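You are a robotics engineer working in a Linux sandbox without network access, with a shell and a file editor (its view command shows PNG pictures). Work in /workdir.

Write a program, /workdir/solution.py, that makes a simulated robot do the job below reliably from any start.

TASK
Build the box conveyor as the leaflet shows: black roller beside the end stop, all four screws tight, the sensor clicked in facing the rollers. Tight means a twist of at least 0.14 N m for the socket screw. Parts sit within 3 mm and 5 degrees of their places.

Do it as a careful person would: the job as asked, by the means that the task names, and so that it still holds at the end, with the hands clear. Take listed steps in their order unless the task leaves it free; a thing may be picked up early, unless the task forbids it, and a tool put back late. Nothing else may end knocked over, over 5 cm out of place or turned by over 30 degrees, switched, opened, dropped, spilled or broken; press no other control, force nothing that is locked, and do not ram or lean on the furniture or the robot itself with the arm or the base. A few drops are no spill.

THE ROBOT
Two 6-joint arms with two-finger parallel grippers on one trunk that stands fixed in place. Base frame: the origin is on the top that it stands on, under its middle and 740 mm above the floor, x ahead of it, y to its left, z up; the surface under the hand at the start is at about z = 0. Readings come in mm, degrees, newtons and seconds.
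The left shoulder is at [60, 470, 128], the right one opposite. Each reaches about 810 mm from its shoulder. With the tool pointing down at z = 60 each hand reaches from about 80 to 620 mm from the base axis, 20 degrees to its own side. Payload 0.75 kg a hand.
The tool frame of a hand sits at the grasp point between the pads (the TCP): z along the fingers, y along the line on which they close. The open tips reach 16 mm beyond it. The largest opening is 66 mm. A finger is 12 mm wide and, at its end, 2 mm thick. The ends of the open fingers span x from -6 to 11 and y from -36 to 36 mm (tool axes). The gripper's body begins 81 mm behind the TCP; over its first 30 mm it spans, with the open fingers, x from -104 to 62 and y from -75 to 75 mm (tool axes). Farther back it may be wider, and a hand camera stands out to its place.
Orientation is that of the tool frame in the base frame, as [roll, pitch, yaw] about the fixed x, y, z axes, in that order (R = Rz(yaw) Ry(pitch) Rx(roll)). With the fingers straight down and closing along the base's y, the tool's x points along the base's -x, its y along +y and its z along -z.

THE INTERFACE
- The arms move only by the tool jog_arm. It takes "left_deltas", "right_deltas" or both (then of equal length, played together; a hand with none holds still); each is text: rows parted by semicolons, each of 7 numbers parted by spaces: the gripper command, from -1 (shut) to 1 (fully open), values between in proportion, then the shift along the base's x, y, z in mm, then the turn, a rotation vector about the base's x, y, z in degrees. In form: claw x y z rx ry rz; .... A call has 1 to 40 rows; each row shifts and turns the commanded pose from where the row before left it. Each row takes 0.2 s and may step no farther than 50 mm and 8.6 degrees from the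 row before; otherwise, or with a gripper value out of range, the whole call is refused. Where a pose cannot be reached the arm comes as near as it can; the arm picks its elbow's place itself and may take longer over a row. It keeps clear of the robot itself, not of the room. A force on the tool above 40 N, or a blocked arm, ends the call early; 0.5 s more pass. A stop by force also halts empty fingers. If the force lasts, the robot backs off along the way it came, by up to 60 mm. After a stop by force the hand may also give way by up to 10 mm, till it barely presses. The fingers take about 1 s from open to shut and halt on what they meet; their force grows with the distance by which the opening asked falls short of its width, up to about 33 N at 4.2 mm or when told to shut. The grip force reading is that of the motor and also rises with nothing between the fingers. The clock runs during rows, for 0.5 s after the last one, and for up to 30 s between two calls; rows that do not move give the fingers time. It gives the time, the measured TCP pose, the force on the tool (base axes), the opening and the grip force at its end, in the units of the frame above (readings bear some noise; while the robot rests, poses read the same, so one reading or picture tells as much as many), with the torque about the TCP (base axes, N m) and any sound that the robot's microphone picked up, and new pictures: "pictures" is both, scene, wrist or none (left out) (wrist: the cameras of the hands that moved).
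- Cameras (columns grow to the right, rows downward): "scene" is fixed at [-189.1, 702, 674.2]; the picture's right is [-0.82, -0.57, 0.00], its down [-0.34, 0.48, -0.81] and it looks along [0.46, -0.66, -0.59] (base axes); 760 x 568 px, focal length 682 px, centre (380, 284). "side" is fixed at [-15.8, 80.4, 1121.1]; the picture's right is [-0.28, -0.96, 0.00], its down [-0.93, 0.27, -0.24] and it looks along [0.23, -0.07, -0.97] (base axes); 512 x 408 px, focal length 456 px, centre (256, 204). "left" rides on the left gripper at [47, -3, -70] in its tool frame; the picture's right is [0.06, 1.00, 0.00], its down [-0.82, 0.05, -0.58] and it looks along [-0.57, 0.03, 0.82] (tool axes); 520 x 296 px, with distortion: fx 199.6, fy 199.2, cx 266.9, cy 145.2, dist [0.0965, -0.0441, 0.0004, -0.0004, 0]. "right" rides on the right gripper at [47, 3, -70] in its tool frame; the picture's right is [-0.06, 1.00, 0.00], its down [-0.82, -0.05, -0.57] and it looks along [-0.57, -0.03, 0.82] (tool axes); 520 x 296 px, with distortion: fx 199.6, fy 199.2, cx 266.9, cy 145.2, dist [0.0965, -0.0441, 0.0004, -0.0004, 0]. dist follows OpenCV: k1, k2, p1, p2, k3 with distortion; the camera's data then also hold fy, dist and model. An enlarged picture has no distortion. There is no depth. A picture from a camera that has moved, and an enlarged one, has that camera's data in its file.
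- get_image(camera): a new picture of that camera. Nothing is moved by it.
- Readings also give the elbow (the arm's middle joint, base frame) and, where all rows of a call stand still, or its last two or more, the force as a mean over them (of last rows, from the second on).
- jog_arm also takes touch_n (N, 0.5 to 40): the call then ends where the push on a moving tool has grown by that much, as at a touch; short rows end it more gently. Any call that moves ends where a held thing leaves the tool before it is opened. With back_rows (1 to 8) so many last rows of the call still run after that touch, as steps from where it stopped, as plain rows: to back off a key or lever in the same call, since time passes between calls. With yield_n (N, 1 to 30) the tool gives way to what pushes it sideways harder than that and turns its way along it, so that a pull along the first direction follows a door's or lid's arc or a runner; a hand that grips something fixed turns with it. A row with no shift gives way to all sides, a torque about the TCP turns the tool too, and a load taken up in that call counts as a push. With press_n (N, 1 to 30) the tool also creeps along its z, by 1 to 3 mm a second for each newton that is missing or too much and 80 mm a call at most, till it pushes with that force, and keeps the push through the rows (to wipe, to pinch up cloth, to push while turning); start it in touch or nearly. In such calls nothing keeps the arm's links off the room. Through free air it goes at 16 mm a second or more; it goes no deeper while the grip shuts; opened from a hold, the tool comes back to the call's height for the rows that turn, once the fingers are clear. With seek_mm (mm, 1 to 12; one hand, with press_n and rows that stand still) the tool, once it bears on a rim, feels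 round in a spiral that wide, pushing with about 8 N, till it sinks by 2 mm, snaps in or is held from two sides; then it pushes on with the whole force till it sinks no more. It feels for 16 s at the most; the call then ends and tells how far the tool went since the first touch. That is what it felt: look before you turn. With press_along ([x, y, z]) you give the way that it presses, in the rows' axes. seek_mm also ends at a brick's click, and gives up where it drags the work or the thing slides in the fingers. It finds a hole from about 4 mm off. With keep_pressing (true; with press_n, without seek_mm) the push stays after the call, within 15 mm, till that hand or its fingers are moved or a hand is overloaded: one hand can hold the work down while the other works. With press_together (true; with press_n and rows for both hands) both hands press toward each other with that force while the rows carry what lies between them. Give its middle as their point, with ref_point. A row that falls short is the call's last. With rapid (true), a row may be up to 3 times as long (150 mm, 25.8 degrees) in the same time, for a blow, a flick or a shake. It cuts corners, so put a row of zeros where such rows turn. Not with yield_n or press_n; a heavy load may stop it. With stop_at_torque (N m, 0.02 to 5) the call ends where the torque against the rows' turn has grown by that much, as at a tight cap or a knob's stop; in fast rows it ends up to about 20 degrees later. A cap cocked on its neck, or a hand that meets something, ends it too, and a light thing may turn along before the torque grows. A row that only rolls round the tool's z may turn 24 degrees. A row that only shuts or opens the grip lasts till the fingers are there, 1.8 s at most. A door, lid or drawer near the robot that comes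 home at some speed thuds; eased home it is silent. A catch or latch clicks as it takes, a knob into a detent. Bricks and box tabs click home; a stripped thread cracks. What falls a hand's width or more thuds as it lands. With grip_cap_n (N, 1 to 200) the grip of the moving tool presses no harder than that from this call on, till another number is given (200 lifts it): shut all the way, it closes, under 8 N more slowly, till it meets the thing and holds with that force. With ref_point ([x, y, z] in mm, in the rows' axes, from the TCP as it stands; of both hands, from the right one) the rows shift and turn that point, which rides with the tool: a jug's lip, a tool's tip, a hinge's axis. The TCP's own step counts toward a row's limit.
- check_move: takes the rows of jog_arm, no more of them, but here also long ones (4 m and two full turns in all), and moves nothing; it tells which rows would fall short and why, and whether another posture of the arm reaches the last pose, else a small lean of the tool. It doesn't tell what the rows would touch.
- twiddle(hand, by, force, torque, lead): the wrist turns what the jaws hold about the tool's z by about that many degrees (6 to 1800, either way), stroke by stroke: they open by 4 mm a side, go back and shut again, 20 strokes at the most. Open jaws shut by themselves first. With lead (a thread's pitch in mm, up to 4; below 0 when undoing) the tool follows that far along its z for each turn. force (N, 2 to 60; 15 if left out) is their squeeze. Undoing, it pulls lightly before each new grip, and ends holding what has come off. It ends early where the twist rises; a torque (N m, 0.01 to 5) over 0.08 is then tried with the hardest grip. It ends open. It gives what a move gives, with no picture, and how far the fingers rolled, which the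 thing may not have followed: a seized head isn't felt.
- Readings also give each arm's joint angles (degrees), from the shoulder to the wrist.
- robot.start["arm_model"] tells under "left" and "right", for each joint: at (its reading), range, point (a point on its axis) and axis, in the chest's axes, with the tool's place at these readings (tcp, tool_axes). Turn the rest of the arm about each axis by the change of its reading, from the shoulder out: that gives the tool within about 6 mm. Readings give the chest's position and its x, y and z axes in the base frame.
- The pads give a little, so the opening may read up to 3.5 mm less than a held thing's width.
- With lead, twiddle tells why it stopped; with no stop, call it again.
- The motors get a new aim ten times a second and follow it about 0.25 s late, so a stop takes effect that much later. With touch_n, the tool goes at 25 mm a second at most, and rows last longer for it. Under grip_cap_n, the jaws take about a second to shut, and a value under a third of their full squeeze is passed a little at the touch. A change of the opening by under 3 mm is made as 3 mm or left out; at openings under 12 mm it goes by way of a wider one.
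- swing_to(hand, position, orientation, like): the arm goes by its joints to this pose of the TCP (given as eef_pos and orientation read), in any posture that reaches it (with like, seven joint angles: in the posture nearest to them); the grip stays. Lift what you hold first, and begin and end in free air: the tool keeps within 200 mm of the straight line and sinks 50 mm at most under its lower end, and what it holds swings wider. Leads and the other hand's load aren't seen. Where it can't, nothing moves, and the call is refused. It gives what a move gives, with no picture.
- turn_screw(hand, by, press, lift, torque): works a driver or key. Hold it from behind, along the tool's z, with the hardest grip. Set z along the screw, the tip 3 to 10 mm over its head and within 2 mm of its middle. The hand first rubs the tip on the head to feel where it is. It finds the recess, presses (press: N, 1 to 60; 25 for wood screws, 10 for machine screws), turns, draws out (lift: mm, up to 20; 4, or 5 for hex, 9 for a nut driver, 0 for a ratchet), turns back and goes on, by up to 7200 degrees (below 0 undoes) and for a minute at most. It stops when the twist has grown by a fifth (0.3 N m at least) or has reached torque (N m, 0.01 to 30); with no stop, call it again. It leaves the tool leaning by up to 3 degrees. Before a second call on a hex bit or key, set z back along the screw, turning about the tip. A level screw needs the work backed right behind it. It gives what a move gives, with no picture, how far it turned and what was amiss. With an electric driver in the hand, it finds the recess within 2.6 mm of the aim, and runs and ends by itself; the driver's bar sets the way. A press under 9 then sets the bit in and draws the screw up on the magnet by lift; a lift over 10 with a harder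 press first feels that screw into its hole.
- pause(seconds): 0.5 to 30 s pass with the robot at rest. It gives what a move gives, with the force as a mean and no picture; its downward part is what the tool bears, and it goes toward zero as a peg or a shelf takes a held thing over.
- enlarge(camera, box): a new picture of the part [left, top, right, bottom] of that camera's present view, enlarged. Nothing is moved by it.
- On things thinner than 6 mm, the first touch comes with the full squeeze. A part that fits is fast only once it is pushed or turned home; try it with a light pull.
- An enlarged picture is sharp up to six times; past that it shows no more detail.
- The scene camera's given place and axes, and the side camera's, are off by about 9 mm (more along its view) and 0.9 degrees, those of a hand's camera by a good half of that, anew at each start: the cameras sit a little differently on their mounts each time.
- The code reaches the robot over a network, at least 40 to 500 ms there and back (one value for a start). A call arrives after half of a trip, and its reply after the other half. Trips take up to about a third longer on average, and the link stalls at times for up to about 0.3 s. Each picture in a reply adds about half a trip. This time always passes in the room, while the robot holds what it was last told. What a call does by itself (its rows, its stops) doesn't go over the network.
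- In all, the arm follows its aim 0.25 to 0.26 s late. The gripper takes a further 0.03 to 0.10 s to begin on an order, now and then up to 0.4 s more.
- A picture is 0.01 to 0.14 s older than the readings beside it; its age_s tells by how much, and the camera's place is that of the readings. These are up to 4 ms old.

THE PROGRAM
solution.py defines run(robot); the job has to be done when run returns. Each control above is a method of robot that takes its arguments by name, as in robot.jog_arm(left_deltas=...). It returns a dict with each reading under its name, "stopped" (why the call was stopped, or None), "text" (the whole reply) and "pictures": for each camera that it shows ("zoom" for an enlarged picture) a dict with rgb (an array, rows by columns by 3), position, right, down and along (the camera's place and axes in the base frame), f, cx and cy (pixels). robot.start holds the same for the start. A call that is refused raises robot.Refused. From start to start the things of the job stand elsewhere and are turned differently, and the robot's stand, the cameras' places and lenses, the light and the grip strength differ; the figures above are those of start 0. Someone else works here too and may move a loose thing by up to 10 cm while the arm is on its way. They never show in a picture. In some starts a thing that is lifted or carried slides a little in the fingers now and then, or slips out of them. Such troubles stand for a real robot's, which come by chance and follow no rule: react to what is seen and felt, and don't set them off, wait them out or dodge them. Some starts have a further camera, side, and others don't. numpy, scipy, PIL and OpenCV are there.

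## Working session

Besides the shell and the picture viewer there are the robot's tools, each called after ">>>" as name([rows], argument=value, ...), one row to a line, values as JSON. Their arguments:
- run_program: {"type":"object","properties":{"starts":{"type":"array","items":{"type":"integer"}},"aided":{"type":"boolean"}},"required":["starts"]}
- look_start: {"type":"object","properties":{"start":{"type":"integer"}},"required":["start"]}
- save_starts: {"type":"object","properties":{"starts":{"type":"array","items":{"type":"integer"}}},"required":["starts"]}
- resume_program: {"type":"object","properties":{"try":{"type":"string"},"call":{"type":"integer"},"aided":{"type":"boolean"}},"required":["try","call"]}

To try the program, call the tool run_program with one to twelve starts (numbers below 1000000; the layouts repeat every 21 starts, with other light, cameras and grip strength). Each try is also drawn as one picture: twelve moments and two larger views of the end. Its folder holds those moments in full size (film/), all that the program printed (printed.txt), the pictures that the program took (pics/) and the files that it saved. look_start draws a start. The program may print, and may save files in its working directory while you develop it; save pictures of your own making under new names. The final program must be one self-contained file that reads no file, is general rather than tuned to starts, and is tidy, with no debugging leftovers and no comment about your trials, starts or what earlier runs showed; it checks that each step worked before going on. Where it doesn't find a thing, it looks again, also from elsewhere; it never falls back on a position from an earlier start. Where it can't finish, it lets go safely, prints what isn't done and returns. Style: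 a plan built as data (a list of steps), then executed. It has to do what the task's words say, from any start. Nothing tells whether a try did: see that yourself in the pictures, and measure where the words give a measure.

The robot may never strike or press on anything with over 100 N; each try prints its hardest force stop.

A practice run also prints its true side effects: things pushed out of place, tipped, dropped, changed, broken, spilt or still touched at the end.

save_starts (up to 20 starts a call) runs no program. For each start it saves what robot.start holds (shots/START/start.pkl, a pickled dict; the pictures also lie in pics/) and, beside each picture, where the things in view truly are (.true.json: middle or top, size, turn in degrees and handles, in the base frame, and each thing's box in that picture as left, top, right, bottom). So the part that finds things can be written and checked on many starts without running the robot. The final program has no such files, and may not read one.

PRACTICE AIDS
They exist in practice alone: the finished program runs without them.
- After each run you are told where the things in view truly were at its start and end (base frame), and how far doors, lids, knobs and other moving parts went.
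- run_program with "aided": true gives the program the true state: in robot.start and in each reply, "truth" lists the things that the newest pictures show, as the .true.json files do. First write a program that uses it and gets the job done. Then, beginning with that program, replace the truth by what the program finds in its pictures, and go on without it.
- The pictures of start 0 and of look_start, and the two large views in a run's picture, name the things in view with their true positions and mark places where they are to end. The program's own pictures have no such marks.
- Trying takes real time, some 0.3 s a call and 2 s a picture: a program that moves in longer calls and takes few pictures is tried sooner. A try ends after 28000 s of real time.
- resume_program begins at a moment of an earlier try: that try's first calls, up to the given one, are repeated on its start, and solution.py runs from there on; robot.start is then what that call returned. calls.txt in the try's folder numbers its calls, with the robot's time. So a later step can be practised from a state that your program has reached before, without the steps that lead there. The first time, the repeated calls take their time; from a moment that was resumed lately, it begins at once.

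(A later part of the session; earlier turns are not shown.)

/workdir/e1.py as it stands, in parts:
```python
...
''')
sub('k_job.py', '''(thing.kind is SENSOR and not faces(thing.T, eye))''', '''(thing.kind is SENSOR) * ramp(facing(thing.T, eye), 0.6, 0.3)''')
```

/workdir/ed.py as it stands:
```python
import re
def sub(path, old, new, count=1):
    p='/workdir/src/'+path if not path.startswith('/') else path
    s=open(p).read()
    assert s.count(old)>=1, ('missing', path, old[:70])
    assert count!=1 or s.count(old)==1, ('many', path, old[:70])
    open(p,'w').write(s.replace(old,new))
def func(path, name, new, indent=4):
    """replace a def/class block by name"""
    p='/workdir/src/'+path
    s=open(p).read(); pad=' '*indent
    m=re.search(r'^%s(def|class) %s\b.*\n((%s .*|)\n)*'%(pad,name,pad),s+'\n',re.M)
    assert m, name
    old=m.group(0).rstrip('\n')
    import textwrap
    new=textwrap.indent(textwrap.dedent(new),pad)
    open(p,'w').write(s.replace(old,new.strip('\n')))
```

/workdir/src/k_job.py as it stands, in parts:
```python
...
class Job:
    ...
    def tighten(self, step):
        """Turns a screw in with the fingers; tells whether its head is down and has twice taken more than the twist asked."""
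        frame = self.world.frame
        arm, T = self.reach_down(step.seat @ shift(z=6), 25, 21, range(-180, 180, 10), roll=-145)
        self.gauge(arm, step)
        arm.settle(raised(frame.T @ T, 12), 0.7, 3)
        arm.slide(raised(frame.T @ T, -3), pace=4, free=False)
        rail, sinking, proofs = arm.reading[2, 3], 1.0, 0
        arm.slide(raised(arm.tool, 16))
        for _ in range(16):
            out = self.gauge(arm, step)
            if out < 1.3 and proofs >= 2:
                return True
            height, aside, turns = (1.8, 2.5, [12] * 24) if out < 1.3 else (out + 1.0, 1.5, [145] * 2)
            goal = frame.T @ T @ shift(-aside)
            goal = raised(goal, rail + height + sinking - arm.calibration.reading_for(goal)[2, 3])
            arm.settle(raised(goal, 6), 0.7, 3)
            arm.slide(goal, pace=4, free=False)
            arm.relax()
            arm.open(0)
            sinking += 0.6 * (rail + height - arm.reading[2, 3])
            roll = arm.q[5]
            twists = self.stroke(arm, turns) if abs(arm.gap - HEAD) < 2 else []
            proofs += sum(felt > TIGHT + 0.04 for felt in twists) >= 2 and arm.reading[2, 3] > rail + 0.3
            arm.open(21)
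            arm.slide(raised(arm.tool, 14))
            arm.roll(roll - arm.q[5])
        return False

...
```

```bash
cd /workdir && cat > /tmp/e.py <<'EOF'
from ed import *
sub('k_job.py', 'if out < 1.3 and proofs >= 2:', 'if out < 1.3 and proofs >= 3:')
sub('k_job.py', 'tells whether its head is down and has twice taken more than the twist asked.', 'tells whether its head is down and has three times taken more than the twist asked.')
sub('k_job.py', 'for _ in range(16):\n            out = self.gauge', 'for _ in range(18):\n            out = self.gauge')
EOF
PYTHONPATH=. python3 /tmp/e.py; cat src/a_geom.py src/b_shape.py src/c_view.py
```

```text
# ---------------------------------------------------------------- poses


def rot(vector):
    """Rotation matrix of a rotation vector in degrees."""
    return cv2.Rodrigues(np.radians(np.asarray(vector, float)))[0]


def rotvec(matrix):
    return Rotation.from_matrix(matrix).as_rotvec(degrees=True)


def pose(place=(0, 0, 0), axes=None):
    T = np.eye(4)
    T[:3, 3] = place
    if axes is not None:
        T[:3, :3] = axes
    return T


def shift(x=0.0, y=0.0, z=0.0):
    return pose((x, y, z))


def turn(x=0.0, y=0.0, z=0.0):
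    return pose(axes=rot((x, y, z)))


def inv(T):
    return pose(-T[:3, :3].T @ T[:3, 3], T[:3, :3].T)


def apply(T, points):
    return np.asarray(points, float) @ T[:3, :3].T + T[:3, 3]


def unit(v):
    return np.asarray(v, float) / (np.linalg.norm(v, axis=-1, keepdims=True) + 1e-12)


def twist(d):
    """The pose of a small step: three shifts in mm, three turns in degrees."""
    return pose(d[:3], rot(d[3:]))


def untwist(T):
    return np.r_[T[:3, 3], rotvec(T[:3, :3])]


def gap_to(T, goal):
    """Shift and turn, in base axes, that take pose T to the goal."""
    return np.r_[goal[:3, 3] - T[:3, 3], rotvec(goal[:3, :3] @ T[:3, :3].T)]


def moved(T, d):
    return pose(T[:3, 3] + d[:3], rot(d[3:]) @ T[:3, :3])


def raised(T, dz):
    return shift(z=dz) @ T


def adjoint(T):
    """Carries a step given in T's own axes over to the axes that T is given in."""
    A = np.zeros((6, 6))
    A[:3, :3] = A[3:, 3:] = T[:3, :3]
    A[:3, 3:] = np.cross(T[:3, 3], T[:3, :3].T).T * RAD
    return A


def heading(v):
    return float(np.degrees(np.arctan2(v[1], v[0])))


def wrap(angle, period=360.0):
    return (angle + period / 2) % period - period / 2


def ramp(values, low, high):
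    return np.clip((values - low) / (high - low), 0, 1)


def spread(*sigmas):
    return np.diag(np.square(np.asarray(sigmas, float)))
# ---------------------------------------------------------------- shapes


def rectangle(xs, ys):
    (x0, x1), (y0, y1) = sorted(xs), sorted(ys)
    return [(x0, y0), (x1, y0), (x1, y1), (x0, y1)]


class Shape:
    """Convex solids, the edges that they may show in a picture, and by how many mm their outline may seem to swell."""

    def __init__(self, fuzz=0.12):
        self.solids, self.rows, self.fuzz = [], [], fuzz

    def edge(self, a, b, normal_1, normal_2, crease=True, weight=1.0):
        self.rows.append(np.r_[a, b, normal_1, normal_2, float(crease), weight])

    def ring(self, centre, radius, normal=(0, 0, 1), weight=1.0, sides=16):
        """The rim of a hole in a face."""
        n = unit(normal)
        a = unit(np.cross(n, (0.6, 0.8, 0.0) if abs(n[2]) > 0.5 else (0, 0, 1)))
        angles = np.arange(sides + 1) * 2 * np.pi / sides
        rim = centre + radius * 1.013 * (np.outer(np.cos(angles), a) + np.outer(np.sin(angles), np.cross(n, a)))
        for p, q in zip(rim, rim[1:]):
            self.edge(p, q, n, n, weight=weight)
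        return self

    def prism(self, outline, low, high, T=np.eye(4), weight=1.0, creases=True, upper=None):
        """A convex outline (anticlockwise) drawn out along z; it may taper to an upper outline."""
        foot, top = (apply(T, np.c_[o, np.full(len(o), z)]) for o, z in ((outline, low), (outline if upper is None else upper, high)))
        normals, up = unit(np.cross(np.roll(foot, -1, 0) - foot, top - foot)), T[:3, 2]
        planes = np.vstack([np.c_[normals, -(normals * foot).sum(1)], np.r_[up, -up @ top[0]], np.r_[-up, up @ foot[0]]])
        self.solids.append((planes, np.vstack([foot, top])))
        for i in range(len(foot) if weight else 0):
            j = (i + 1) % len(foot)
            self.edge(foot[i], top[i], normals[i - 1], normals[i], creases and normals[i - 1] @ normals[i] < 0.5, weight)
            self.edge(top[i], top[j], up, normals[i], creases, weight)
            self.edge(foot[i], foot[j], -up, normals[i], creases, weight)
        return self

    def box(self, xs, ys, zs, corner=0.0, **how):
        (x0, x1), (y0, y1), c = sorted(xs), sorted(ys), corner
        outline = rectangle(xs, ys)
        if c:
            centres = [(x0 + c, y0 + c), (x1 - c, y0 + c), (x1 - c, y1 - c), (x0 + c, y1 - c)]
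            outline = [(x + c * np.cos(a), y + c * np.sin(a)) for k, (x, y) in enumerate(centres)
                       for a in np.radians(180 + 90 * k + np.array([0, 30, 60, 90]))]
        return self.prism(outline, *zs, **how)

    def cylinder(self, radius, low, high, sides=24, **how):
        angles = np.arange(sides) * 2 * np.pi / sides
        radius = radius * 2 / (1 + np.cos(np.pi / sides))
        return self.prism(radius * np.c_[np.cos(angles), np.sin(angles)], low, high, **how)

    def join(self, other, T, edges=True):
        """Takes in another shape at a pose."""
        self.solids += other.placed(T)
        for row in other.rows if edges else ():
            self.rows.append(np.r_[apply(T, row[:6].reshape(2, 3)).ravel(), (row[6:12].reshape(2, 3) @ T[:3, :3].T).ravel(), row[12:]])
        return self

    def placed(self, T):
        """The solids (planes and corners) at a pose."""
        back = inv(T)
        return [(planes @ back, apply(T, corners)) for planes, corners in self.solids]

    def outline(self, view, T, spacing):
        """Points on the edges that face the camera: places, directions, weights, outward normals."""
        rows = np.array(self.rows)
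        eye = apply(inv(T), view.T[:3, 3])
        sight = unit(eye - (rows[:, 0:3] + rows[:, 3:6]) / 2)
        first, second = (sight * rows[:, 6:9]).sum(1), (sight * rows[:, 9:12]).sum(1)
        rim = (first > 0) != (second > 0)
        rows[:, 13] *= np.where(rim, 1.0, rows[:, 12] * ramp(np.minimum(first, second), 0.03, 0.2))
        rows, rim = rows[rows[:, 13] > 0], rim[rows[:, 13] > 0]
        a, b = rows[:, 0:3], rows[:, 3:6]
        length = np.linalg.norm(b - a, axis=1)
        along = unit(b - a)
        nearest = a + along * np.clip(((eye - a) * along).sum(1), 0, length)[:, None]
        pixels = length * view.f / np.maximum(np.linalg.norm(nearest - eye, axis=1), 30)
        counts = np.clip(np.ceil(pixels / spacing), 1, 200).astype(int)
        index = np.repeat(np.arange(len(rows)), counts)
        part = (np.arange(len(index)) - np.repeat(np.cumsum(counts) - counts, counts) + 0.5) / counts[index]
        points = a[index] + (b - a)[index] * part[:, None]
        steps = ((b - a) / counts[:, None])[index]
        outward = (rows[:, 6:9] + rows[:, 9:12]) * rim[:, None]
        return points, steps, rows[index, 13], outward[index]


def bounds(solids):
    """The lowest and the highest corner of the box round each solid."""
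    corners, firsts = np.concatenate([c for _, c in solids]), np.cumsum([0] + [len(c) for _, c in solids[:-1]])
    return np.minimum.reduceat(corners, firsts), np.maximum.reduceat(corners, firsts)


def hidden(eye, points, solids, slack=1.0):
    """Which of the points lie behind one of the solids, seen from the eye."""
    result = np.zeros(len(points), bool)
    if not (len(points) and solids):
        return result
    rays, (low, high) = points - eye, bounds(solids)
    length = np.linalg.norm(rays, axis=1)
    between = np.flatnonzero(((low < np.maximum(points.max(0), eye)) & (high > np.minimum(points.min(0), eye))).all(1))
    towards, radius = (low + high)[between] / 2 - eye, np.linalg.norm((high - low)[between], axis=1, keepdims=True) / 2
    reach = towards @ rays.T / length
    passing = ((towards ** 2).sum(1, keepdims=True) - reach ** 2 < radius ** 2) & (reach - radius < length)
    for k in np.flatnonzero(passing.any(1)):
        planes, near = solids[between[k]][0], np.flatnonzero(passing[k] & ~result)
        rate = planes[:, :3] @ rays[near].T + 1e-9
        cross = -(planes[:, :3] @ eye + planes[:, 3] + 0.12)[:, None] / rate
        enter, leave = np.where(rate < 0, cross, 0.0).max(0), np.where(rate >= 0, cross, 1.0).min(0)
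        result[near] = (enter < leave) & (enter < 1 - slack / length[near])
    return result


def clearances(centres, radii, solids, far=20.0):
    """For each set of balls, how far it stays from each of the solids (at most far)."""
    result = np.full((len(centres), len(solids)), far)
    if not result.size:
        return result
    centres, (low, high) = np.ascontiguousarray(np.moveaxis(centres, 2, 0)), bounds(solids)
    near = (((centres + radii).max(2).T[:, None] + far > low) & ((centres - radii).min(2).T[:, None] - far < high)).all(2)
    for k in np.flatnonzero(near.any(0)):
        planes, each = solids[k][0], centres[:, near[:, k]]
        distance = (planes[:, :3] @ each.reshape(3, -1) + planes[:, 3:]).max(0).reshape(each.shape[1:]) - radii
        result[near[:, k], k] = np.minimum(distance.min(1), far)
    return result
# ---------------------------------------------------------------- pictures


def disc(radius):
    return cv2.getStructuringElement(cv2.MORPH_ELLIPSE, (2 * int(radius) + 1,) * 2)


def camera_pose(picture):
    axes = np.c_[picture["right"], picture["down"], picture["along"]]
    return pose(picture["position"], Rotation.from_matrix(axes).as_matrix())


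def shrunk(picture, f):
    """The picture with a focal length of at most f pixels."""
    k = min(f / picture["f"], 1.0)
    rgb = cv2.resize(picture["rgb"], None, fx=k, fy=k, interpolation=cv2.INTER_AREA)
    return dict(picture, rgb=rgb, **{name: k * picture[name] for name in ("f", "cx", "cy")})


class View:
    """A picture without distortion, and the pose of its camera."""

    def __init__(self, picture, T=None, gains=1.0):
        self.rgb = (picture["rgb"] * gains).astype(np.float32)
        self.f = float(picture["f"])
        self.centre = np.array([picture["cx"], picture["cy"]], float) - 0.5
        self.size = np.array(self.rgb.shape[1::-1])
        self.T = camera_pose(picture) if T is None else T
        self.blind = np.zeros(self.rgb.shape[:2], bool)
        self.layers = {}

    def project(self, points):
        p = apply(inv(self.T), points)
        return self.centre + self.f * p[..., :2] / np.maximum(p[..., 2:], 1.0)

    def rays(self, pixels):
        flat = (np.asarray(pixels, float) - self.centre) / self.f
        return np.concatenate([flat, np.ones(flat.shape[:-1] + (1,))], -1) @ self.T[:3, :3].T

    def on_level(self, pixels, z):
        rays = self.rays(pixels)
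        return self.T[:3, 3] + rays * ((z - self.T[2, 3]) / np.minimum(rays[..., 2:], -1e-3))

    def shows(self, pixels, margin=0, covered=None):
        (x, y), (width, height) = np.moveaxis(pixels, -1, 0), self.size - 1
        inside = (x >= margin) & (x <= width - margin) & (y >= margin) & (y <= height - margin)
        blind = self.blind if covered is None else self.blind | covered
        return inside & ~blind[(inside * y + 0.5).astype(int), (inside * x + 0.5).astype(int)]

    def silhouette(self, solids, grow=0):
        mask = np.zeros(self.blind.shape, np.uint8)
        back = inv(self.T)
        for _, corners in solids:
            depth = apply(back, corners)[:, 2]
            ahead, behind = corners[depth > 8], corners[depth <= 8]
            part = (depth[depth > 8, None] - 8) / (depth[depth > 8, None] - depth[depth <= 8])
            cut = ahead[:, None] + part[..., None] * (behind - ahead[:, None])
            if len(ahead):
                pixels = np.round(self.project(np.vstack([ahead, cut.reshape(-1, 3)])) * 4).astype(np.int32)
                cv2.fillConvexPoly(mask, cv2.convexHull(pixels), 1, shift=2)
        return cv2.dilate(mask, disc(grow)) > 0

    def layer(self, name):
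        if name not in self.layers:
            self.layers[name] = LAYERS[name](self).astype(np.float32)
        return self.layers[name]

    def sample(self, name, pixels):
        p = pixels.astype(np.float32)
        return cv2.remap(self.layer(name), p[..., 0], p[..., 1], cv2.INTER_LINEAR, borderMode=cv2.BORDER_REPLICATE)


def plain_layer(view):
    """Brightness and two colour differences, scaled so that a clear edge is a step of about one."""
    r, g, b = np.moveaxis(np.sqrt(cv2.GaussianBlur(view.rgb, (0, 0), 0.6) + 8), -1, 0)
    return np.dstack([(r + g + b) / 3, 1.2 * (r - g), 0.9 * (b - (r + g) / 2)]) / 1.5


def dark_layer(view):
    return -np.sqrt(np.minimum(cv2.GaussianBlur(view.rgb.mean(2), (0, 0), 0.7), 100) + 4) / 1.1


def hues_layer(view):
    return cv2.cvtColor(cv2.GaussianBlur(view.rgb, (0, 0), 0.8) + 6, cv2.COLOR_RGB2HSV)


def tint(hue, width, paleness):
    """A layer that is 1 where the picture has this hue."""
    def layer(view):
        h, s, _ = np.moveaxis(view.layer("hues"), -1, 0)
        return ramp(np.abs(wrap(h - hue)), 1.3 * width, 0.7 * width) * ramp(s, 0.7 * paleness, 1.3 * paleness)
    return layer


def grey_layer(view):
    _, s, v = np.moveaxis(view.layer("hues"), -1, 0)
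    return ramp(s, 0.3, 0.16) * (1 - view.layer("table")) * ramp(v, 45, 65)


def black_layer(view):
    v = view.layer("hues")[..., 2]
    return np.maximum(ramp(v, 45, 30), ramp(v, 100, 75) * (1 - view.layer("table")) * (1 - view.layer("wood")) * (1 - view.layer("blue")))


def closed(values, radius):
    return cv2.morphologyEx(values, cv2.MORPH_CLOSE, np.ones((2 * int(radius) + 1,) * 2, np.uint8))


def speck_layer(view):
    """What is nearly black, a glint on that, or a small gap in wood."""
    v, dull = view.layer("hues")[..., 2], 1 - view.layer("table")
    wood, black = view.layer("wood") * ramp(v, 60, 90), ramp(v, 68, 34)
    gaps = np.maximum(closed(wood, view.f / 20) - wood, closed(black, view.f / 60))
    return np.maximum(black, gaps * dull * ramp(v, 190, 150))


LAYERS = {"plain": plain_layer, "dark": dark_layer, "hues": hues_layer, "grey": grey_layer, "black": black_layer, "speck": speck_layer,
          "table": tint(145, 45, 0.11), "blue": tint(220, 25, 0.3), "yellow": tint(47, 9, 0.5), "wood": tint(30, 14, 0.3),
          "orange": tint(20, 9, 0.5)}
TABLE_COLOUR = np.array([91.0, 117.0, 101.0])


def white_balance(pictures):
    """Gains that give the table top, the greenest large area, its proper colour."""
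    rgb = np.vstack([cv2.blur(p["rgb"], (3, 3)).reshape(-1, 3) for p in pictures]).astype(float) + 0.5
    rgb = rgb[rgb[:, 1] > np.percentile(rgb[:, 1], 35)]
    ranks = np.argsort(np.log(rgb) @ (3, -5, 2))
    r, g, b = (rgb * TABLE_COLOUR / np.median(rgb[ranks[len(rgb) // 20:len(rgb) // 6]], 0)).T
    return TABLE_COLOUR / np.median(rgb[(g > 1.12 * r + 3) & (g > 0.98 * b)], 0)


class Marks:
    """The steps in a picture that lie across the edges of a shape, near where these are expected."""

    def __init__(self, view, shape, T, reach, blockers, layer, spacing=4.0):
        self.view = view
        points, steps, weights, outward = shape.outline(view, T, spacing)
        world = apply(T, points)
        pixels = view.project(world)
        keep = view.shows(pixels, 3) & (apply(inv(view.T), world)[:, 2] > 15)
        keep[keep] = ~hidden(view.T[:3, 3], world[keep], shape.placed(T) + list(blockers))
        self.points, world, pixels = points[keep], world[keep], pixels[keep]
        along = view.project(world + steps[keep] @ T[:3, :3].T) - pixels
        self.weights = weights[keep] * np.minimum(np.linalg.norm(along, axis=1) / spacing, 1.0)
        along = unit(along)
        self.normals = np.c_[along[:, 1], -along[:, 0]]
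        side = ((view.project(world + 0.1 * outward[keep] @ T[:3, :3].T) - pixels) * self.normals).sum(1)
        self.normals[side < 0] *= -1
        self.pixels, self.rim = pixels, np.abs(side) > 1e-9
        self.swells = self.rim[:, None] * np.clip(self.points[:, :1] / 50 + (np.inf, 0), -1, 1)
        self.offsets = self.strengths = np.zeros((len(pixels), 1))
        if len(pixels):
            self.search(along, reach, layer)

    def search(self, along, reach, layer):
        steps = np.arange(-reach - 2, reach + 3)
        line = self.pixels[:, None] + steps[:, None] * self.normals[:, None]
        values = sum(self.view.sample(layer, line + k * along[:, None]) for k in (-1.3, 0, 1.3)) / 3
        slope = values[:, :-2] - values[:, 2:]
        if slope.ndim == 3:
            slope = np.linalg.norm(slope, axis=2)
        else:
            slope = np.where(self.rim[:, None], np.maximum(slope, 0), np.abs(slope))
        left, middle, right = slope[:, :-2], slope[:, 1:-1], slope[:, 2:]
        peak = (middle > left) & (middle >= right) & self.view.shows(line[:, 2:-2], 1)
        offsets = steps[2:-2] + 0.5 * (left - right) / np.minimum(left - 2 * middle + right, -1e-6) * peak
        strengths = peak * middle ** 2 / (middle ** 2 + 0.4 ** 2)
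        best = np.argsort(-strengths, axis=1)[:, :5]
        self.offsets, self.strengths = np.take_along_axis(offsets, best, 1), np.take_along_axis(strengths, best, 1)

    def misses(self, T):
        """How far each step lies from its edge, and how that edge moves with the pose and with a swelling of the outline."""
        C = inv(self.view.T) @ T
        p = apply(C, self.points)
        scale = self.view.f / np.maximum(p[:, 2], 1.0)
        across = np.einsum("na,na->n", self.normals, p[:, :2]) * scale
        pull = self.normals @ C[:2, :3] * scale[:, None] - np.outer(across * scale / self.view.f, C[2, :3])
        torque = self.points[:, [1, 2, 0]] * pull[:, [2, 0, 1]] - self.points[:, [2, 0, 1]] * pull[:, [1, 2, 0]]
        now = across + np.einsum("na,na->n", self.view.centre - self.pixels, self.normals)
        return self.offsets - now[:, None], np.hstack([pull, torque * RAD, self.swells * scale[:, None]])


class Fit:
    """The pose of a shape that agrees best with the edges in some pictures and with a guess."""

    def __init__(self, shape, views, guess, cover, blockers=(), layer="plain", widths=(6, 3, 1.5, 0.9), start=None):
        self.T, self.support, self.count = guess if start is None else start, 0.0, 0.0
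        prior = np.linalg.inv(cover)
        self.information = np.zeros((6, 6))
        for width in widths:
            marks = [Marks(v, shape, self.T, int(3 * width + 2), blockers, layer) for v in views]
            self.marks = [m for m in marks if len(m.points)]
            for _ in range(6):
                self.information, pull, self.support, self.count = self.equations(width, shape.fuzz * max(width, 1))
                step = np.linalg.solve(self.information + prior, pull - prior @ untwist(inv(guess) @ self.T))
                self.T = self.T @ twist(step)
                if np.abs(step).max() < 0.01:
                    break
        self.surprise = untwist(inv(guess) @ self.T) @ prior @ untwist(inv(guess) @ self.T)
        self.share, self.score = self.support / max(self.count, 1e-6), self.support - 0.55 * self.count

    def equations(self, width, fuzz):
        information, pull, support, count = np.zeros((6, 6)), np.zeros(6), 0.0, 0.0
        for marks in self.marks:
            miss, J = marks.misses(self.T)
            belief = marks.strengths * np.exp(-0.5 * (miss / width) ** 2)
            total = belief.sum(1)
            weight = marks.weights * total / (total + 0.12)
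            mean = (belief * miss).sum(1) / (total + 1e-9)
            trust = weight / (0.8 + 0.6 * width ** 2)
            A, b = J.T @ (J * trust[:, None]), J.T @ (trust * mean)
            swelling = A[:6, 6:] @ np.linalg.inv(A[6:, 6:] + np.eye(2) / fuzz ** 2)
            information += A[:6, :6] - swelling @ A[6:, :6]
            pull += b[:6] - swelling @ b[6:]
            support += weight.sum()
            count += marks.weights.sum()
        return information, pull, support, count
```

```bash
cd /workdir && cat src/d_links.py src/e_belief.py src/f_parts.py
```

```text
# ---------------------------------------------------------------- the links of an arm

JOINT_AXES = np.array([Z, Y, Y, Z, Y, Z])
JOINT_RANGES = np.array([(-165, 165), (-60, 77), (36, 165), (-125, 125), (14, 120), (-168, 168)], float)


class Links:
    """Kinematics in these joints: swing, lean from upright, elbow bend, forearm roll, wrist bend, tool roll."""

    def __init__(self, model, chest):
        points = np.array(model["point"], float) + chest
        self.shoulder = points[1]
        self.upper, self.fore = np.linalg.norm(points[3] - points[1]), np.linalg.norm(points[5] - points[3])
        self.hand = np.linalg.norm(model["tcp"] + chest - points[5])

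    def chain(self, q):
        """The pose of every joint (it turns about its axis in JOINT_AXES), and of the tool."""
        offsets = [self.shoulder, 0, self.upper * Z, self.fore * Z, 0, 0]
        T, frames = np.eye(4), []
        for offset, axis, angle in zip(offsets, JOINT_AXES, q):
            T = T @ pose(offset, rot(axis * angle))
            frames.append(T)
        return np.array(frames), T @ shift(z=self.hand)

    def levers(self, frames, tool):
        """The axes of the joints, and the lever of a weight at the tool about each of them, in half metres."""
        axes = np.einsum("jab,jb->ja", frames[:, :3, :3], JOINT_AXES)
        return axes, (np.cross(tool[:3, 3] - frames[:, :3, 3], -Z) * axes).sum(1) / 500

    def elbows(self, q):
        return self.shoulder + self.upper * Rotation.from_euler("ZY", q[:, :2], degrees=True).apply(Z)

    def tools(self, q):
        """The tool's poses for many sets of joint angles."""
        forearm = Rotation.from_euler("ZY", np.c_[q[:, 0], q[:, 1] + q[:, 2]], degrees=True)
        T = np.tile(np.eye(4), (len(q), 1, 1))
        T[:, :3, :3] = (forearm * Rotation.from_euler("ZYZ", q[:, 3:], degrees=True)).as_matrix()
        T[:, :3, 3] = self.elbows(q) + self.fore * forearm.apply(Z) + self.hand * T[:, :3, 2]
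        return T

    def joints(self, T):
        """Joint angles for one tool pose or many; the elbow is straight where a pose is too far."""
        x, y, z = np.moveaxis(T[..., :3, 3] - self.hand * T[..., :3, 2] - self.shoulder, -1, 0)
        swing, span = np.arctan2(y, x), np.sqrt(x * x + y * y + z * z)
        bend = np.arccos(np.clip((span ** 2 - self.upper ** 2 - self.fore ** 2) / (2 * self.upper * self.fore), -1, 1))
        lean = np.arctan2(np.hypot(x, y), z) - np.arctan2(self.fore * np.sin(bend), self.upper + self.fore * np.cos(bend))
        c, s, cp, sp = np.cos(swing), np.sin(swing), np.cos(lean + bend), np.sin(lean + bend)
        forearm = np.stack([np.stack(row, -1) for row in ((c * cp, s * cp, -sp), (-s, c, 0 * c), (c * sp, s * sp, cp))], -2)
        W = forearm @ T[..., :3, :3]
        wrist = [np.arctan2(W[..., 1, 2], W[..., 0, 2]), np.arccos(np.clip(W[..., 2, 2], -1, 1)), np.arctan2(W[..., 2, 1], -W[..., 2, 0])]
        return np.degrees(np.stack([swing, lean, bend] + wrist, -1))

    def fold_room(self, tools, gap):
        """How far the hand stays from the wide berth that the robot keeps round the foot of the arm."""
        balls = np.array([(-7, 0, -131, 76), (-80, 0, -123, 28), (1, gap / 2 + 2, -22, 22), (1, -gap / 2 - 2, -22, 22)])
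        centres = balls[:, :3] @ np.swapaxes(tools[:, :3, :3], 1, 2) + tools[:, None, :3, 3]
        return (np.linalg.norm(centres - (*self.shoulder[:2], 22), axis=2) - 125 - balls[:, 3]).min(1)

    def drawn_in(self, T, share):
        """The pose at the same height, within reach, and by that share nearer to an easy distance from the shoulder."""
        wrist = T[:3, 3] - self.hand * T[:3, 2] - self.shoulder
        out = np.hypot(*wrist[:2])
        wanted = min(out + share * (330 - out), np.sqrt(max(575 ** 2 - wrist[2] ** 2, 200 ** 2)))
        return shift(*wrist[:2] * (wanted / out - 1)) @ T


def hand_balls(gap):
    """Balls (centre and radius, tool axes) that stand for the gripper; on the fingers they are mere points."""
    balls = [(x, 0, z, r) for x, z, r in ((50, -78, 12), (50, -96, 17), (28, -94, 18), (-45, -108, 27), (-75, -110, 28),
                                          (-100, -114, 30), (0, -135, 42), (0, -175, 41), (0, -215, 40))]
    balls += [(-8, y, -96, 25) for y in (-42, -21, 0, 21, 42)]
    for side in (1, -1):
        balls += [(x, side * (gap / 2 + y), z, 0) for x in (-27, -13, 1, 15, 29) for y in (3.5, 25) for z in (-46, -62, -78)]
        balls += [(-5, side * (gap / 2 + 26), -95, 19)]
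        for up in (0, 2.5, 5, 8, 12, 16, 21, 26, 32, 39, 47):
            balls += [(x, side * (gap / 2 + y), 16 - up, 0) for x in np.linspace(-3.2 - 0.285 * up, 8 + 0.225 * up, 3)
                      for y in (0.065 * up, 2 + 0.36 * up)]
    return np.array(balls, float)
# ---------------------------------------------------------------- what the readings miss


class Belief:
    """One Kalman filter for the errors of both arms and for the poses of all things."""

    def __init__(self):
        self.members, self.cover = [], np.zeros((0, 0))

    def slots(self, member):
        first = sum(m.size for m in self.members[:self.members.index(member)])
        return slice(first, first + member.size)

    def add(self, member, cover):
        self.drop(member)
        self.members.append(member)
        self.cover = block_diag(self.cover, cover)

    def drop(self, member):
        if member in self.members:
            self.cover = np.delete(np.delete(self.cover, self.slots(member), 0), self.slots(member), 1)
            self.members.remove(member)

    def fade(self, member, keep, noise):
        at = self.slots(member)
        self.cover[at] *= keep[:, None]
        self.cover[:, at] *= keep
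        self.cover[at, at] += noise

    def learn(self, H, information, pull):
        """Takes in a measurement of H times the errors, given in information form."""
        soften = np.linalg.inv(4 * np.eye(6) + information @ spread(0.08, 0.08, 0.08, 0.03, 0.03, 0.03))
        information, pull, across = soften @ information, soften @ pull, self.cover @ H.T
        gain = across @ np.linalg.inv(np.eye(6) + information @ H @ across)
        for member in self.members:
            member.adjust(gain[self.slots(member)] @ pull)
        self.cover -= gain @ information @ across.T
        self.cover = (self.cover + self.cover.T) / 2


class Calibration:
    """The errors of one arm: a step at each joint, sag, and a part that holds only near the present pose."""

    NEARBY = np.array([0.4, 0.4, 0.4, 0.12, 0.12, 0.12])
    size = 46

    def __init__(self, links, belief):
        self.links, self.belief = links, belief
        sigmas = [np.r_[1.5, 1.5, 1.5, 0.5 + 1.8 * axis] for axis in JOINT_AXES]
        belief.add(self, spread(*np.ravel(sigmas), 1, 1, 1, 1, *self.NEARBY))
        self.x, self.last = np.zeros(self.size), np.eye(4)

    def adjust(self, step):
        self.x += step

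    def model(self, reading):
        """The true pose of the tool, and how it depends on the errors (in the tool's axes)."""
        frames, tool = self.links.chain(self.links.joints(reading))
        levers = self.links.levers(frames, tool)[1]
        sag = np.r_[0, self.x[36:40] * levers[1:5], 0]
        T, before, bent = np.eye(4), np.eye(4), []
        for j, frame in enumerate(frames):
            T = T @ inv(before) @ frame @ turn(*JOINT_AXES[j] * sag[j]) @ twist(self.x[6 * j:6 * j + 6])
            before = frame
            bent.append(T)
        T = T @ inv(before) @ reading @ twist(self.x[40:])
        steps = [adjoint(inv(T) @ frame) for frame in bent]
        return T, np.hstack(steps + [steps[j][:, 3:] @ JOINT_AXES[j][:, None] * levers[j] for j in range(1, 5)] + [np.eye(6)])

    def true(self, reading):
        return self.model(reading)[0]

    def reading_for(self, goal):
        reading = goal
        for _ in range(5):
            reading = reading @ inv(self.true(reading)) @ goal
        return reading

    def offsets(self):
        """About how much each joint's true angle exceeds its reading."""
        return (self.x[:36].reshape(6, 6)[:, 3:] * JOINT_AXES).sum(1)

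    def travel(self, reading):
        """Forgets the part that holds only near by, as far as the tool has moved on."""
        way = gap_to(self.last, reading)
        keep = np.exp(-np.linalg.norm(way[:3]) / 200 - np.linalg.norm(way[3:]) / 50)
        self.x[40:] *= keep
        self.belief.fade(self, np.r_[np.ones(40), np.full(6, keep)], spread(*np.zeros(40), *self.NEARBY) * (1 - keep ** 2))
        self.last = reading
# ---------------------------------------------------------------- the kit
# The frame's x runs towards the end stop, its y towards the sensor socket; its origin lies between the four screws.

WALL_TOP, END_WALL_TOP, SOCKET_TOP, FLOOR = 50.0, 39.8, 55.8, 5.8
SLOTS = np.arange(-150.0, 151.0, 50.0)
RAIL_LINE, SCREW_AT, PIN_AT = 68.9, 125.0, 75.0
SOCKET, END_WALL = (25.0, 98.0), 190.1
LENS, ALONG_X = np.array([0, -13.4, 10]), turn(y=90)


def frame_wall(shape, side):
    """One of the two long walls: notches for the axles, pins and screw holes for a rail."""
    inner, back, outer = side * np.array([53.9, 61.85, 82.05])
    first, last, top, low, bevel = -177.8, 199.9, WALL_TOP, WALL_TOP - 14, WALL_TOP - 2
    shape.box((first, last), (inner, outer), (0, low), weight=0).box((first, last), (back, outer), (0, top), weight=0)
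    shape.edge((first, outer, top), (last, outer, top), Z, side * Y)
    shape.edge((first, outer, 0), (last, outer, 0), -Z, side * Y, weight=0.2)
    shape.edge((first, inner, FLOOR), (180.2, inner, FLOOR), Z, -side * Y, weight=0.2)
    shape.edge((first, inner, FLOOR), (first, inner, top), -X, -side * Y, weight=0.5)
    for x, normal in ((first, -X), (last, X)):
        shape.edge((x, outer, top), (x, inner, top), Z, normal)
        shape.edge((x, outer, 0), (x, outer, top), normal, side * Y, weight=0.5)
    for a, b in zip(np.r_[first, SLOTS + 6.2], np.r_[SLOTS - 6.2, last]):
        shape.box((a, b), (inner, back), (0, top), weight=0)
        shape.box((max(a - 1.8, first), min(b + 1.8, last)), (inner, back), (0, bevel), weight=0)
        shape.edge((a, inner, top), (b, inner, top), Z, -side * Y)
    for x in SLOTS:
        for k in (1, -1):
            slope = unit((-k, 0, 1))
            shape.edge((x + k * 6.2, inner, top), (x + k * 6.2, back, top), Z, slope)
            shape.edge((x + k * 4.4, inner, bevel), (x + k * 4.4, back, bevel), slope, -k * X)
            shape.edge((x + k * 4.4, inner, bevel), (x + k * 4.4, inner, low), -side * Y, -k * X)
        shape.edge((x - 4.4, inner, low), (x + 4.4, inner, low), Z, -side * Y)
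        shape.edge((x - 6.2, back, top), (x + 6.2, back, top), Z, -side * Y)
    for k in (1, -1):
        shape.ring((k * SCREW_AT, side * RAIL_LINE, top), 4.2).ring((k * SCREW_AT, side * 30, 7.5), 4, weight=0.5)
        shape.cylinder(2.85, top, top + 8.3, 12, T=shift(k * PIN_AT, side * RAIL_LINE), creases=False)


def frame_shape():
    shape = Shape(0.05)
    for side in (1, -1):
        frame_wall(shape, side)
        shape.cylinder(3.75, END_WALL_TOP, END_WALL_TOP + 17, 12, T=shift(END_WALL, side * 30), creases=False)
        x = END_WALL + side * 9.85
        shape.edge((x, -53.9, END_WALL_TOP), (x, 53.9, END_WALL_TOP), Z, side * X)
    shape.box((180.25, 199.9), (-53.9, 53.9), (0, END_WALL_TOP), weight=0).box((-177.8, 199.9), (-54, 54), (0, FLOOR), weight=0)
    shape.edge((-177.8, -53.9, FLOOR), (-177.8, 53.9, FLOOR), Z, -X, weight=0.5)
    shape.box((-18, 18), (-15.9, 15.9), (WALL_TOP - 14, SOCKET_TOP), T=shift(*SOCKET))
    mouth = np.c_[np.add(rectangle((-12.4, 12.4), (-10.9, 10.9)), SOCKET), np.full(4, SOCKET_TOP)]
    for a, b in zip(mouth, np.roll(mouth, -1, 0)):
        shape.edge(a, b, Z, Z)
    return shape


def frame_kind(seated=()):
    """The frame with the parts of these steps on it."""
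    bulk = Shape().box((-178, 200), (54, 82), (0, WALL_TOP)).box((-178, 200), (-54, -82), (0, WALL_TOP))
    bulk.box((180, 200), (-54, 54), (0, END_WALL_TOP)).box((-178, 200), (-54, 54), (0, FLOOR))
    bulk.box((-18, 18), (-16, 16), (WALL_TOP - 14, SOCKET_TOP), T=shift(*SOCKET))
    for k, side in product((1, -1), (1, -1)):
        bulk.box((-3, 3), (-3, 3), (0, WALL_TOP + 8.5), T=shift(k * PIN_AT, side * RAIL_LINE))
    bulk.box((-4, 4), (-34, 34), (0, END_WALL_TOP + 17), T=shift(END_WALL))
    shape = frame_shape()
    for step in seated:
        bulk.join(step.kind.bulk, step.seat)
        if step.kind.length > 60:
            shape.join(step.kind.shape, step.seat, step.kind not in ROLLERS)
    return Kind("frame", shape, "plain", [], (40, 40, 0.2, 0.05, 0.05, 10), bulk=bulk)


def finger_shape(gap):
    shape = Shape()
    for side in (1, -1):
        base, root, tip = (side * (gap / 2 + np.array(ys)) for ys in ((3.5, 25), (3.4, 18.6), (0.35, 2.0)))
        shape.prism(rectangle((-16, 18.1), root), -31, 16, upper=rectangle((-2.6, 7.5), tip), creases=False)
        shape.prism(rectangle((-27, 29), base), -48, -31, upper=rectangle((-18, 20), root), weight=0)
        shape.box((-27, 29), base, (-80, -48), weight=0)
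    return shape


def roller_shape(fuzz):
    shape = Shape(fuzz).cylinder(13.9, -51.6, 51.6, T=ALONG_X, creases=False)
    return shape.cylinder(3.8, 51, 61, 12, T=ALONG_X, weight=2).cylinder(3.8, -61, -51, 12, T=ALONG_X, weight=2)


def bar_shape(length, width, height, holes):
    shape = Shape().box((-length / 2, length / 2), (-width / 2, width / 2), (-height / 2, height / 2), 2.5)
    for (x, radius), k, face in product(holes, (1, -1), (Z, -Z)):
        shape.ring(k * x * X + face * height / 2, radius, face, 2.5)
    return shape


def sensor_shape():
    shape = Shape().box((-11.9, 11.9), (-9.85, 9.85), (-19.8, 19.8), 1.5).cylinder(6.7, 9.85, 12.7, 16, T=shift(z=10) @ turn(x=90), creases=False, weight=2)
    return shape.ring(LENS, 4.3, -Y)


def rest_shape(length):
    shape, ends = Shape(), (-length / 2, length / 2)
    return shape.box(ends, (-68, 68), (0, 6)).box(ends, (54, 64.4), (6, 27), weight=0.5).box(ends, (-54, -64.4), (6, 27), weight=0.5)


def holder_shape(berth):
    """The screw holder with the driver that stands in it, and a berth round the driver's handle."""
    shape = Shape().box((-98, 98), (-34, 34), (0, 6)).box((-98, 53), (-18, 18), (6, 16), weight=0.5)
    shape.box((53, 98), (-18, 18), (6, 42), weight=0.5).cylinder(3, 42, 60, 8, T=shift(77.5), weight=0)
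    return shape.cylinder(14.3 + berth, 60, 126 + berth, 12, T=shift(77.5), creases=False, weight=0.5)


class Kind:
    """A kind of thing: its shape, its colour, the poses in which it may lie and how far these may be off."""

    def __init__(self, name, shape, layer, rests, sway, count=1, bulk=None, symmetry=180):
        self.name, self.shape, self.layer, self.rests, self.count = name, shape, layer, rests, count
        self.bulk, self.cover, self.symmetry = bulk or shape, spread(*sway), symmetry
        corners = np.vstack([c for _, c in self.bulk.solids])
        low, high = corners.min(0), corners.max(0)
        self.length, along = (high - low).max(), np.eye(3)[(high - low).argmax()]
        self.radius = np.sort(high - low)[1] / 2
        self.spine = (low + high) / 2 + np.outer(np.linspace(-1, 1, 3 + int(self.length / 20)), along) * (self.length / 2 - 0.6 * self.radius)
        self.holds, self.turns, self.skews = [], [np.eye(4)], []

    def lowest(self, T):
        return min(corners[:, 2].min() for _, corners in self.shape.placed(T))

    def flat(self, T):
        """The nearest pose in which it lies flat on the table."""
        options = []
        for rest, turned in product(self.rests, self.turns):
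            axis = np.cross((T @ turned)[:3, :3] @ rest[2, :3], Z)
            if (T @ turned)[2, :3] @ rest[2, :3] > 0:
                options.append((np.linalg.norm(axis), pose(T[:3, 3], rot(axis / RAD) @ T[:3, :3])))
        level = min(options, key=lambda option: option[0], default=(0, T))[1]
        return raised(level, -self.lowest(level))

    def lookalikes(self, T):
        """The poses that have about the same footprint as this one."""
        if self.name == "sensor":
            flips = [T @ turn(y=over) @ turn(z=roll) for over in (0, 180) for roll in (0, 90, 180, 270)]
            return [T] + [self.flat(each) if abs(self.lowest(T)) < 5 else each for each in flips[1:]]
        angles = {"screw holder": (0, 180), "roller rest": (0, 90), "screw": (0, 180)}.get(self.name, (0,))
        slips = (0,) + (10, -10) * int(self.length > 130) + (SCREW_AT - PIN_AT, PIN_AT - SCREW_AT) * (self.name == "rail")
        rolled = [raised(T @ turn(x=90), self.lowest(T) - self.lowest(T @ turn(x=90)))] * (self.name in ("rail", "end stop"))
        return [pose(T[:3, 3], rot(angle * Z) @ T[:3, :3]) @ shift(slip) for angle in angles for slip in slips] + rolled


FLAT = (6, 6, 1.5, 0.4, 0.4, 3)
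LEAFLET = Kind("leaflet", Shape().box((-206, 206), (0, 2), (0, 300), T=turn(x=-28)), "plain", [], (25, 15, 2, 0.5, 0.5, 4),
               bulk=Shape().prism([(0, 0), (170, 0), (170, 270), (143, 270)], -208, 208, T=pose(axes=np.c_[Y, Z, X])))
HOLDER = Kind("screw holder", holder_shape(0), "wood", [np.eye(4)], FLAT, bulk=holder_shape(6), symmetry=360)
ROLLER_RESTS = tuple(Kind("roller rest", rest_shape(length), "wood", [np.eye(4)], FLAT) for length in (188, 140))
RAIL_REST = Kind("rail rest", Shape().box((-92, 92), (-8.5, 8.5), (0, 4)).box((92, 108), (-46, 46), (0, 12))
                 .box((-108, -92), (-46, 46), (0, 12)), "wood", [np.eye(4)], FLAT)
STEEL_ROLLER = Kind("steel roller", roller_shape(1.0), "grey", [shift(z=19)], (4, 4, 2, 0.01, 3, 4), 6)
BLACK_ROLLER = Kind("black roller", roller_shape(0.25), "black", [shift(z=19)], (4, 4, 3, 0.01, 3, 4))
RAIL = Kind("rail", bar_shape(340, 26, 14, ((PIN_AT, 3.2), (SCREW_AT, 4.5))), "blue", [shift(z=14), shift(z=13) @ turn(x=90)],
            (8, 6, 6, 6, 2, 3), 2)
END_STOP = Kind("end stop", bar_shape(100, 20, 32, ((30, 4.2),)), "yellow", [shift(z=16), shift(z=10) @ turn(x=90), shift(z=50) @ turn(y=90)],
                (6, 6, 3, 3, 3, 6))
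SENSOR = Kind("sensor", sensor_shape(), "orange", [shift(z=12.5) @ turn(x=82), shift(z=20), shift(z=10) @ turn(x=-90),
                                                   shift(z=12) @ turn(y=90), shift(z=12) @ turn(y=-90), shift(z=20) @ turn(x=180)],
              (4, 4, 4, 4, 6, 5), bulk=Shape().box((-12, 12), (-13, 13), (-20, 20)))
SCREW = Kind("screw", Shape(0.07).cylinder(6.45, 6, 13.85, 16, creases=False).cylinder(3.7, -12.9, 6, 12, creases=False).ring(13.85 * Z, 3.4),
             "speck", [shift(z=5.5) @ turn(x=81), shift(z=18)], (4, 3, 3, 8, 12, 0.01), 4, symmetry=360)
LARGE = (RAIL, STEEL_ROLLER, BLACK_ROLLER, END_STOP, SENSOR, HOLDER, RAIL_REST, *ROLLER_RESTS)
ROLLERS = (STEEL_ROLLER, BLACK_ROLLER)
PARTS = (STEEL_ROLLER, BLACK_ROLLER, RAIL, SCREW, END_STOP, SENSOR)


def fitting(kind, above, entry, play, *ends):
    """How a part goes in: the heights over its seat where it is clear of the frame and where it enters,
    how far it may seem off when it is home, and the regions to look at."""
    kind.above, kind.entry, kind.play = above, entry, play
    kind.ends = [np.array(list(product(*ranges)), float) for ranges in ends]


for roller in ROLLERS:
    fitting(roller, 24, 13.8, 5.0, ((42, 70), (-16, 16), (8, 30)), ((-42, -70), (-16, 16), (8, 30)))
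fitting(RAIL, 8.5, 8.3, 3.0, ((60, 135), (-16, 16), (-7, 20)), ((-60, -135), (-16, 16), (-7, 20)))
fitting(SCREW, 14, 14, 3.5, ((-12, 12), (-12, 12), (0, 40)))
fitting(END_STOP, 17, 17, 3.0, ((20, 55), (-14, 14), (-16, 30)), ((-20, -55), (-14, 14), (-16, 30)))
fitting(SENSOR, 9, 8.8, 3.3, ((-18, 18), (-16, 16), (-5, 36)))
```

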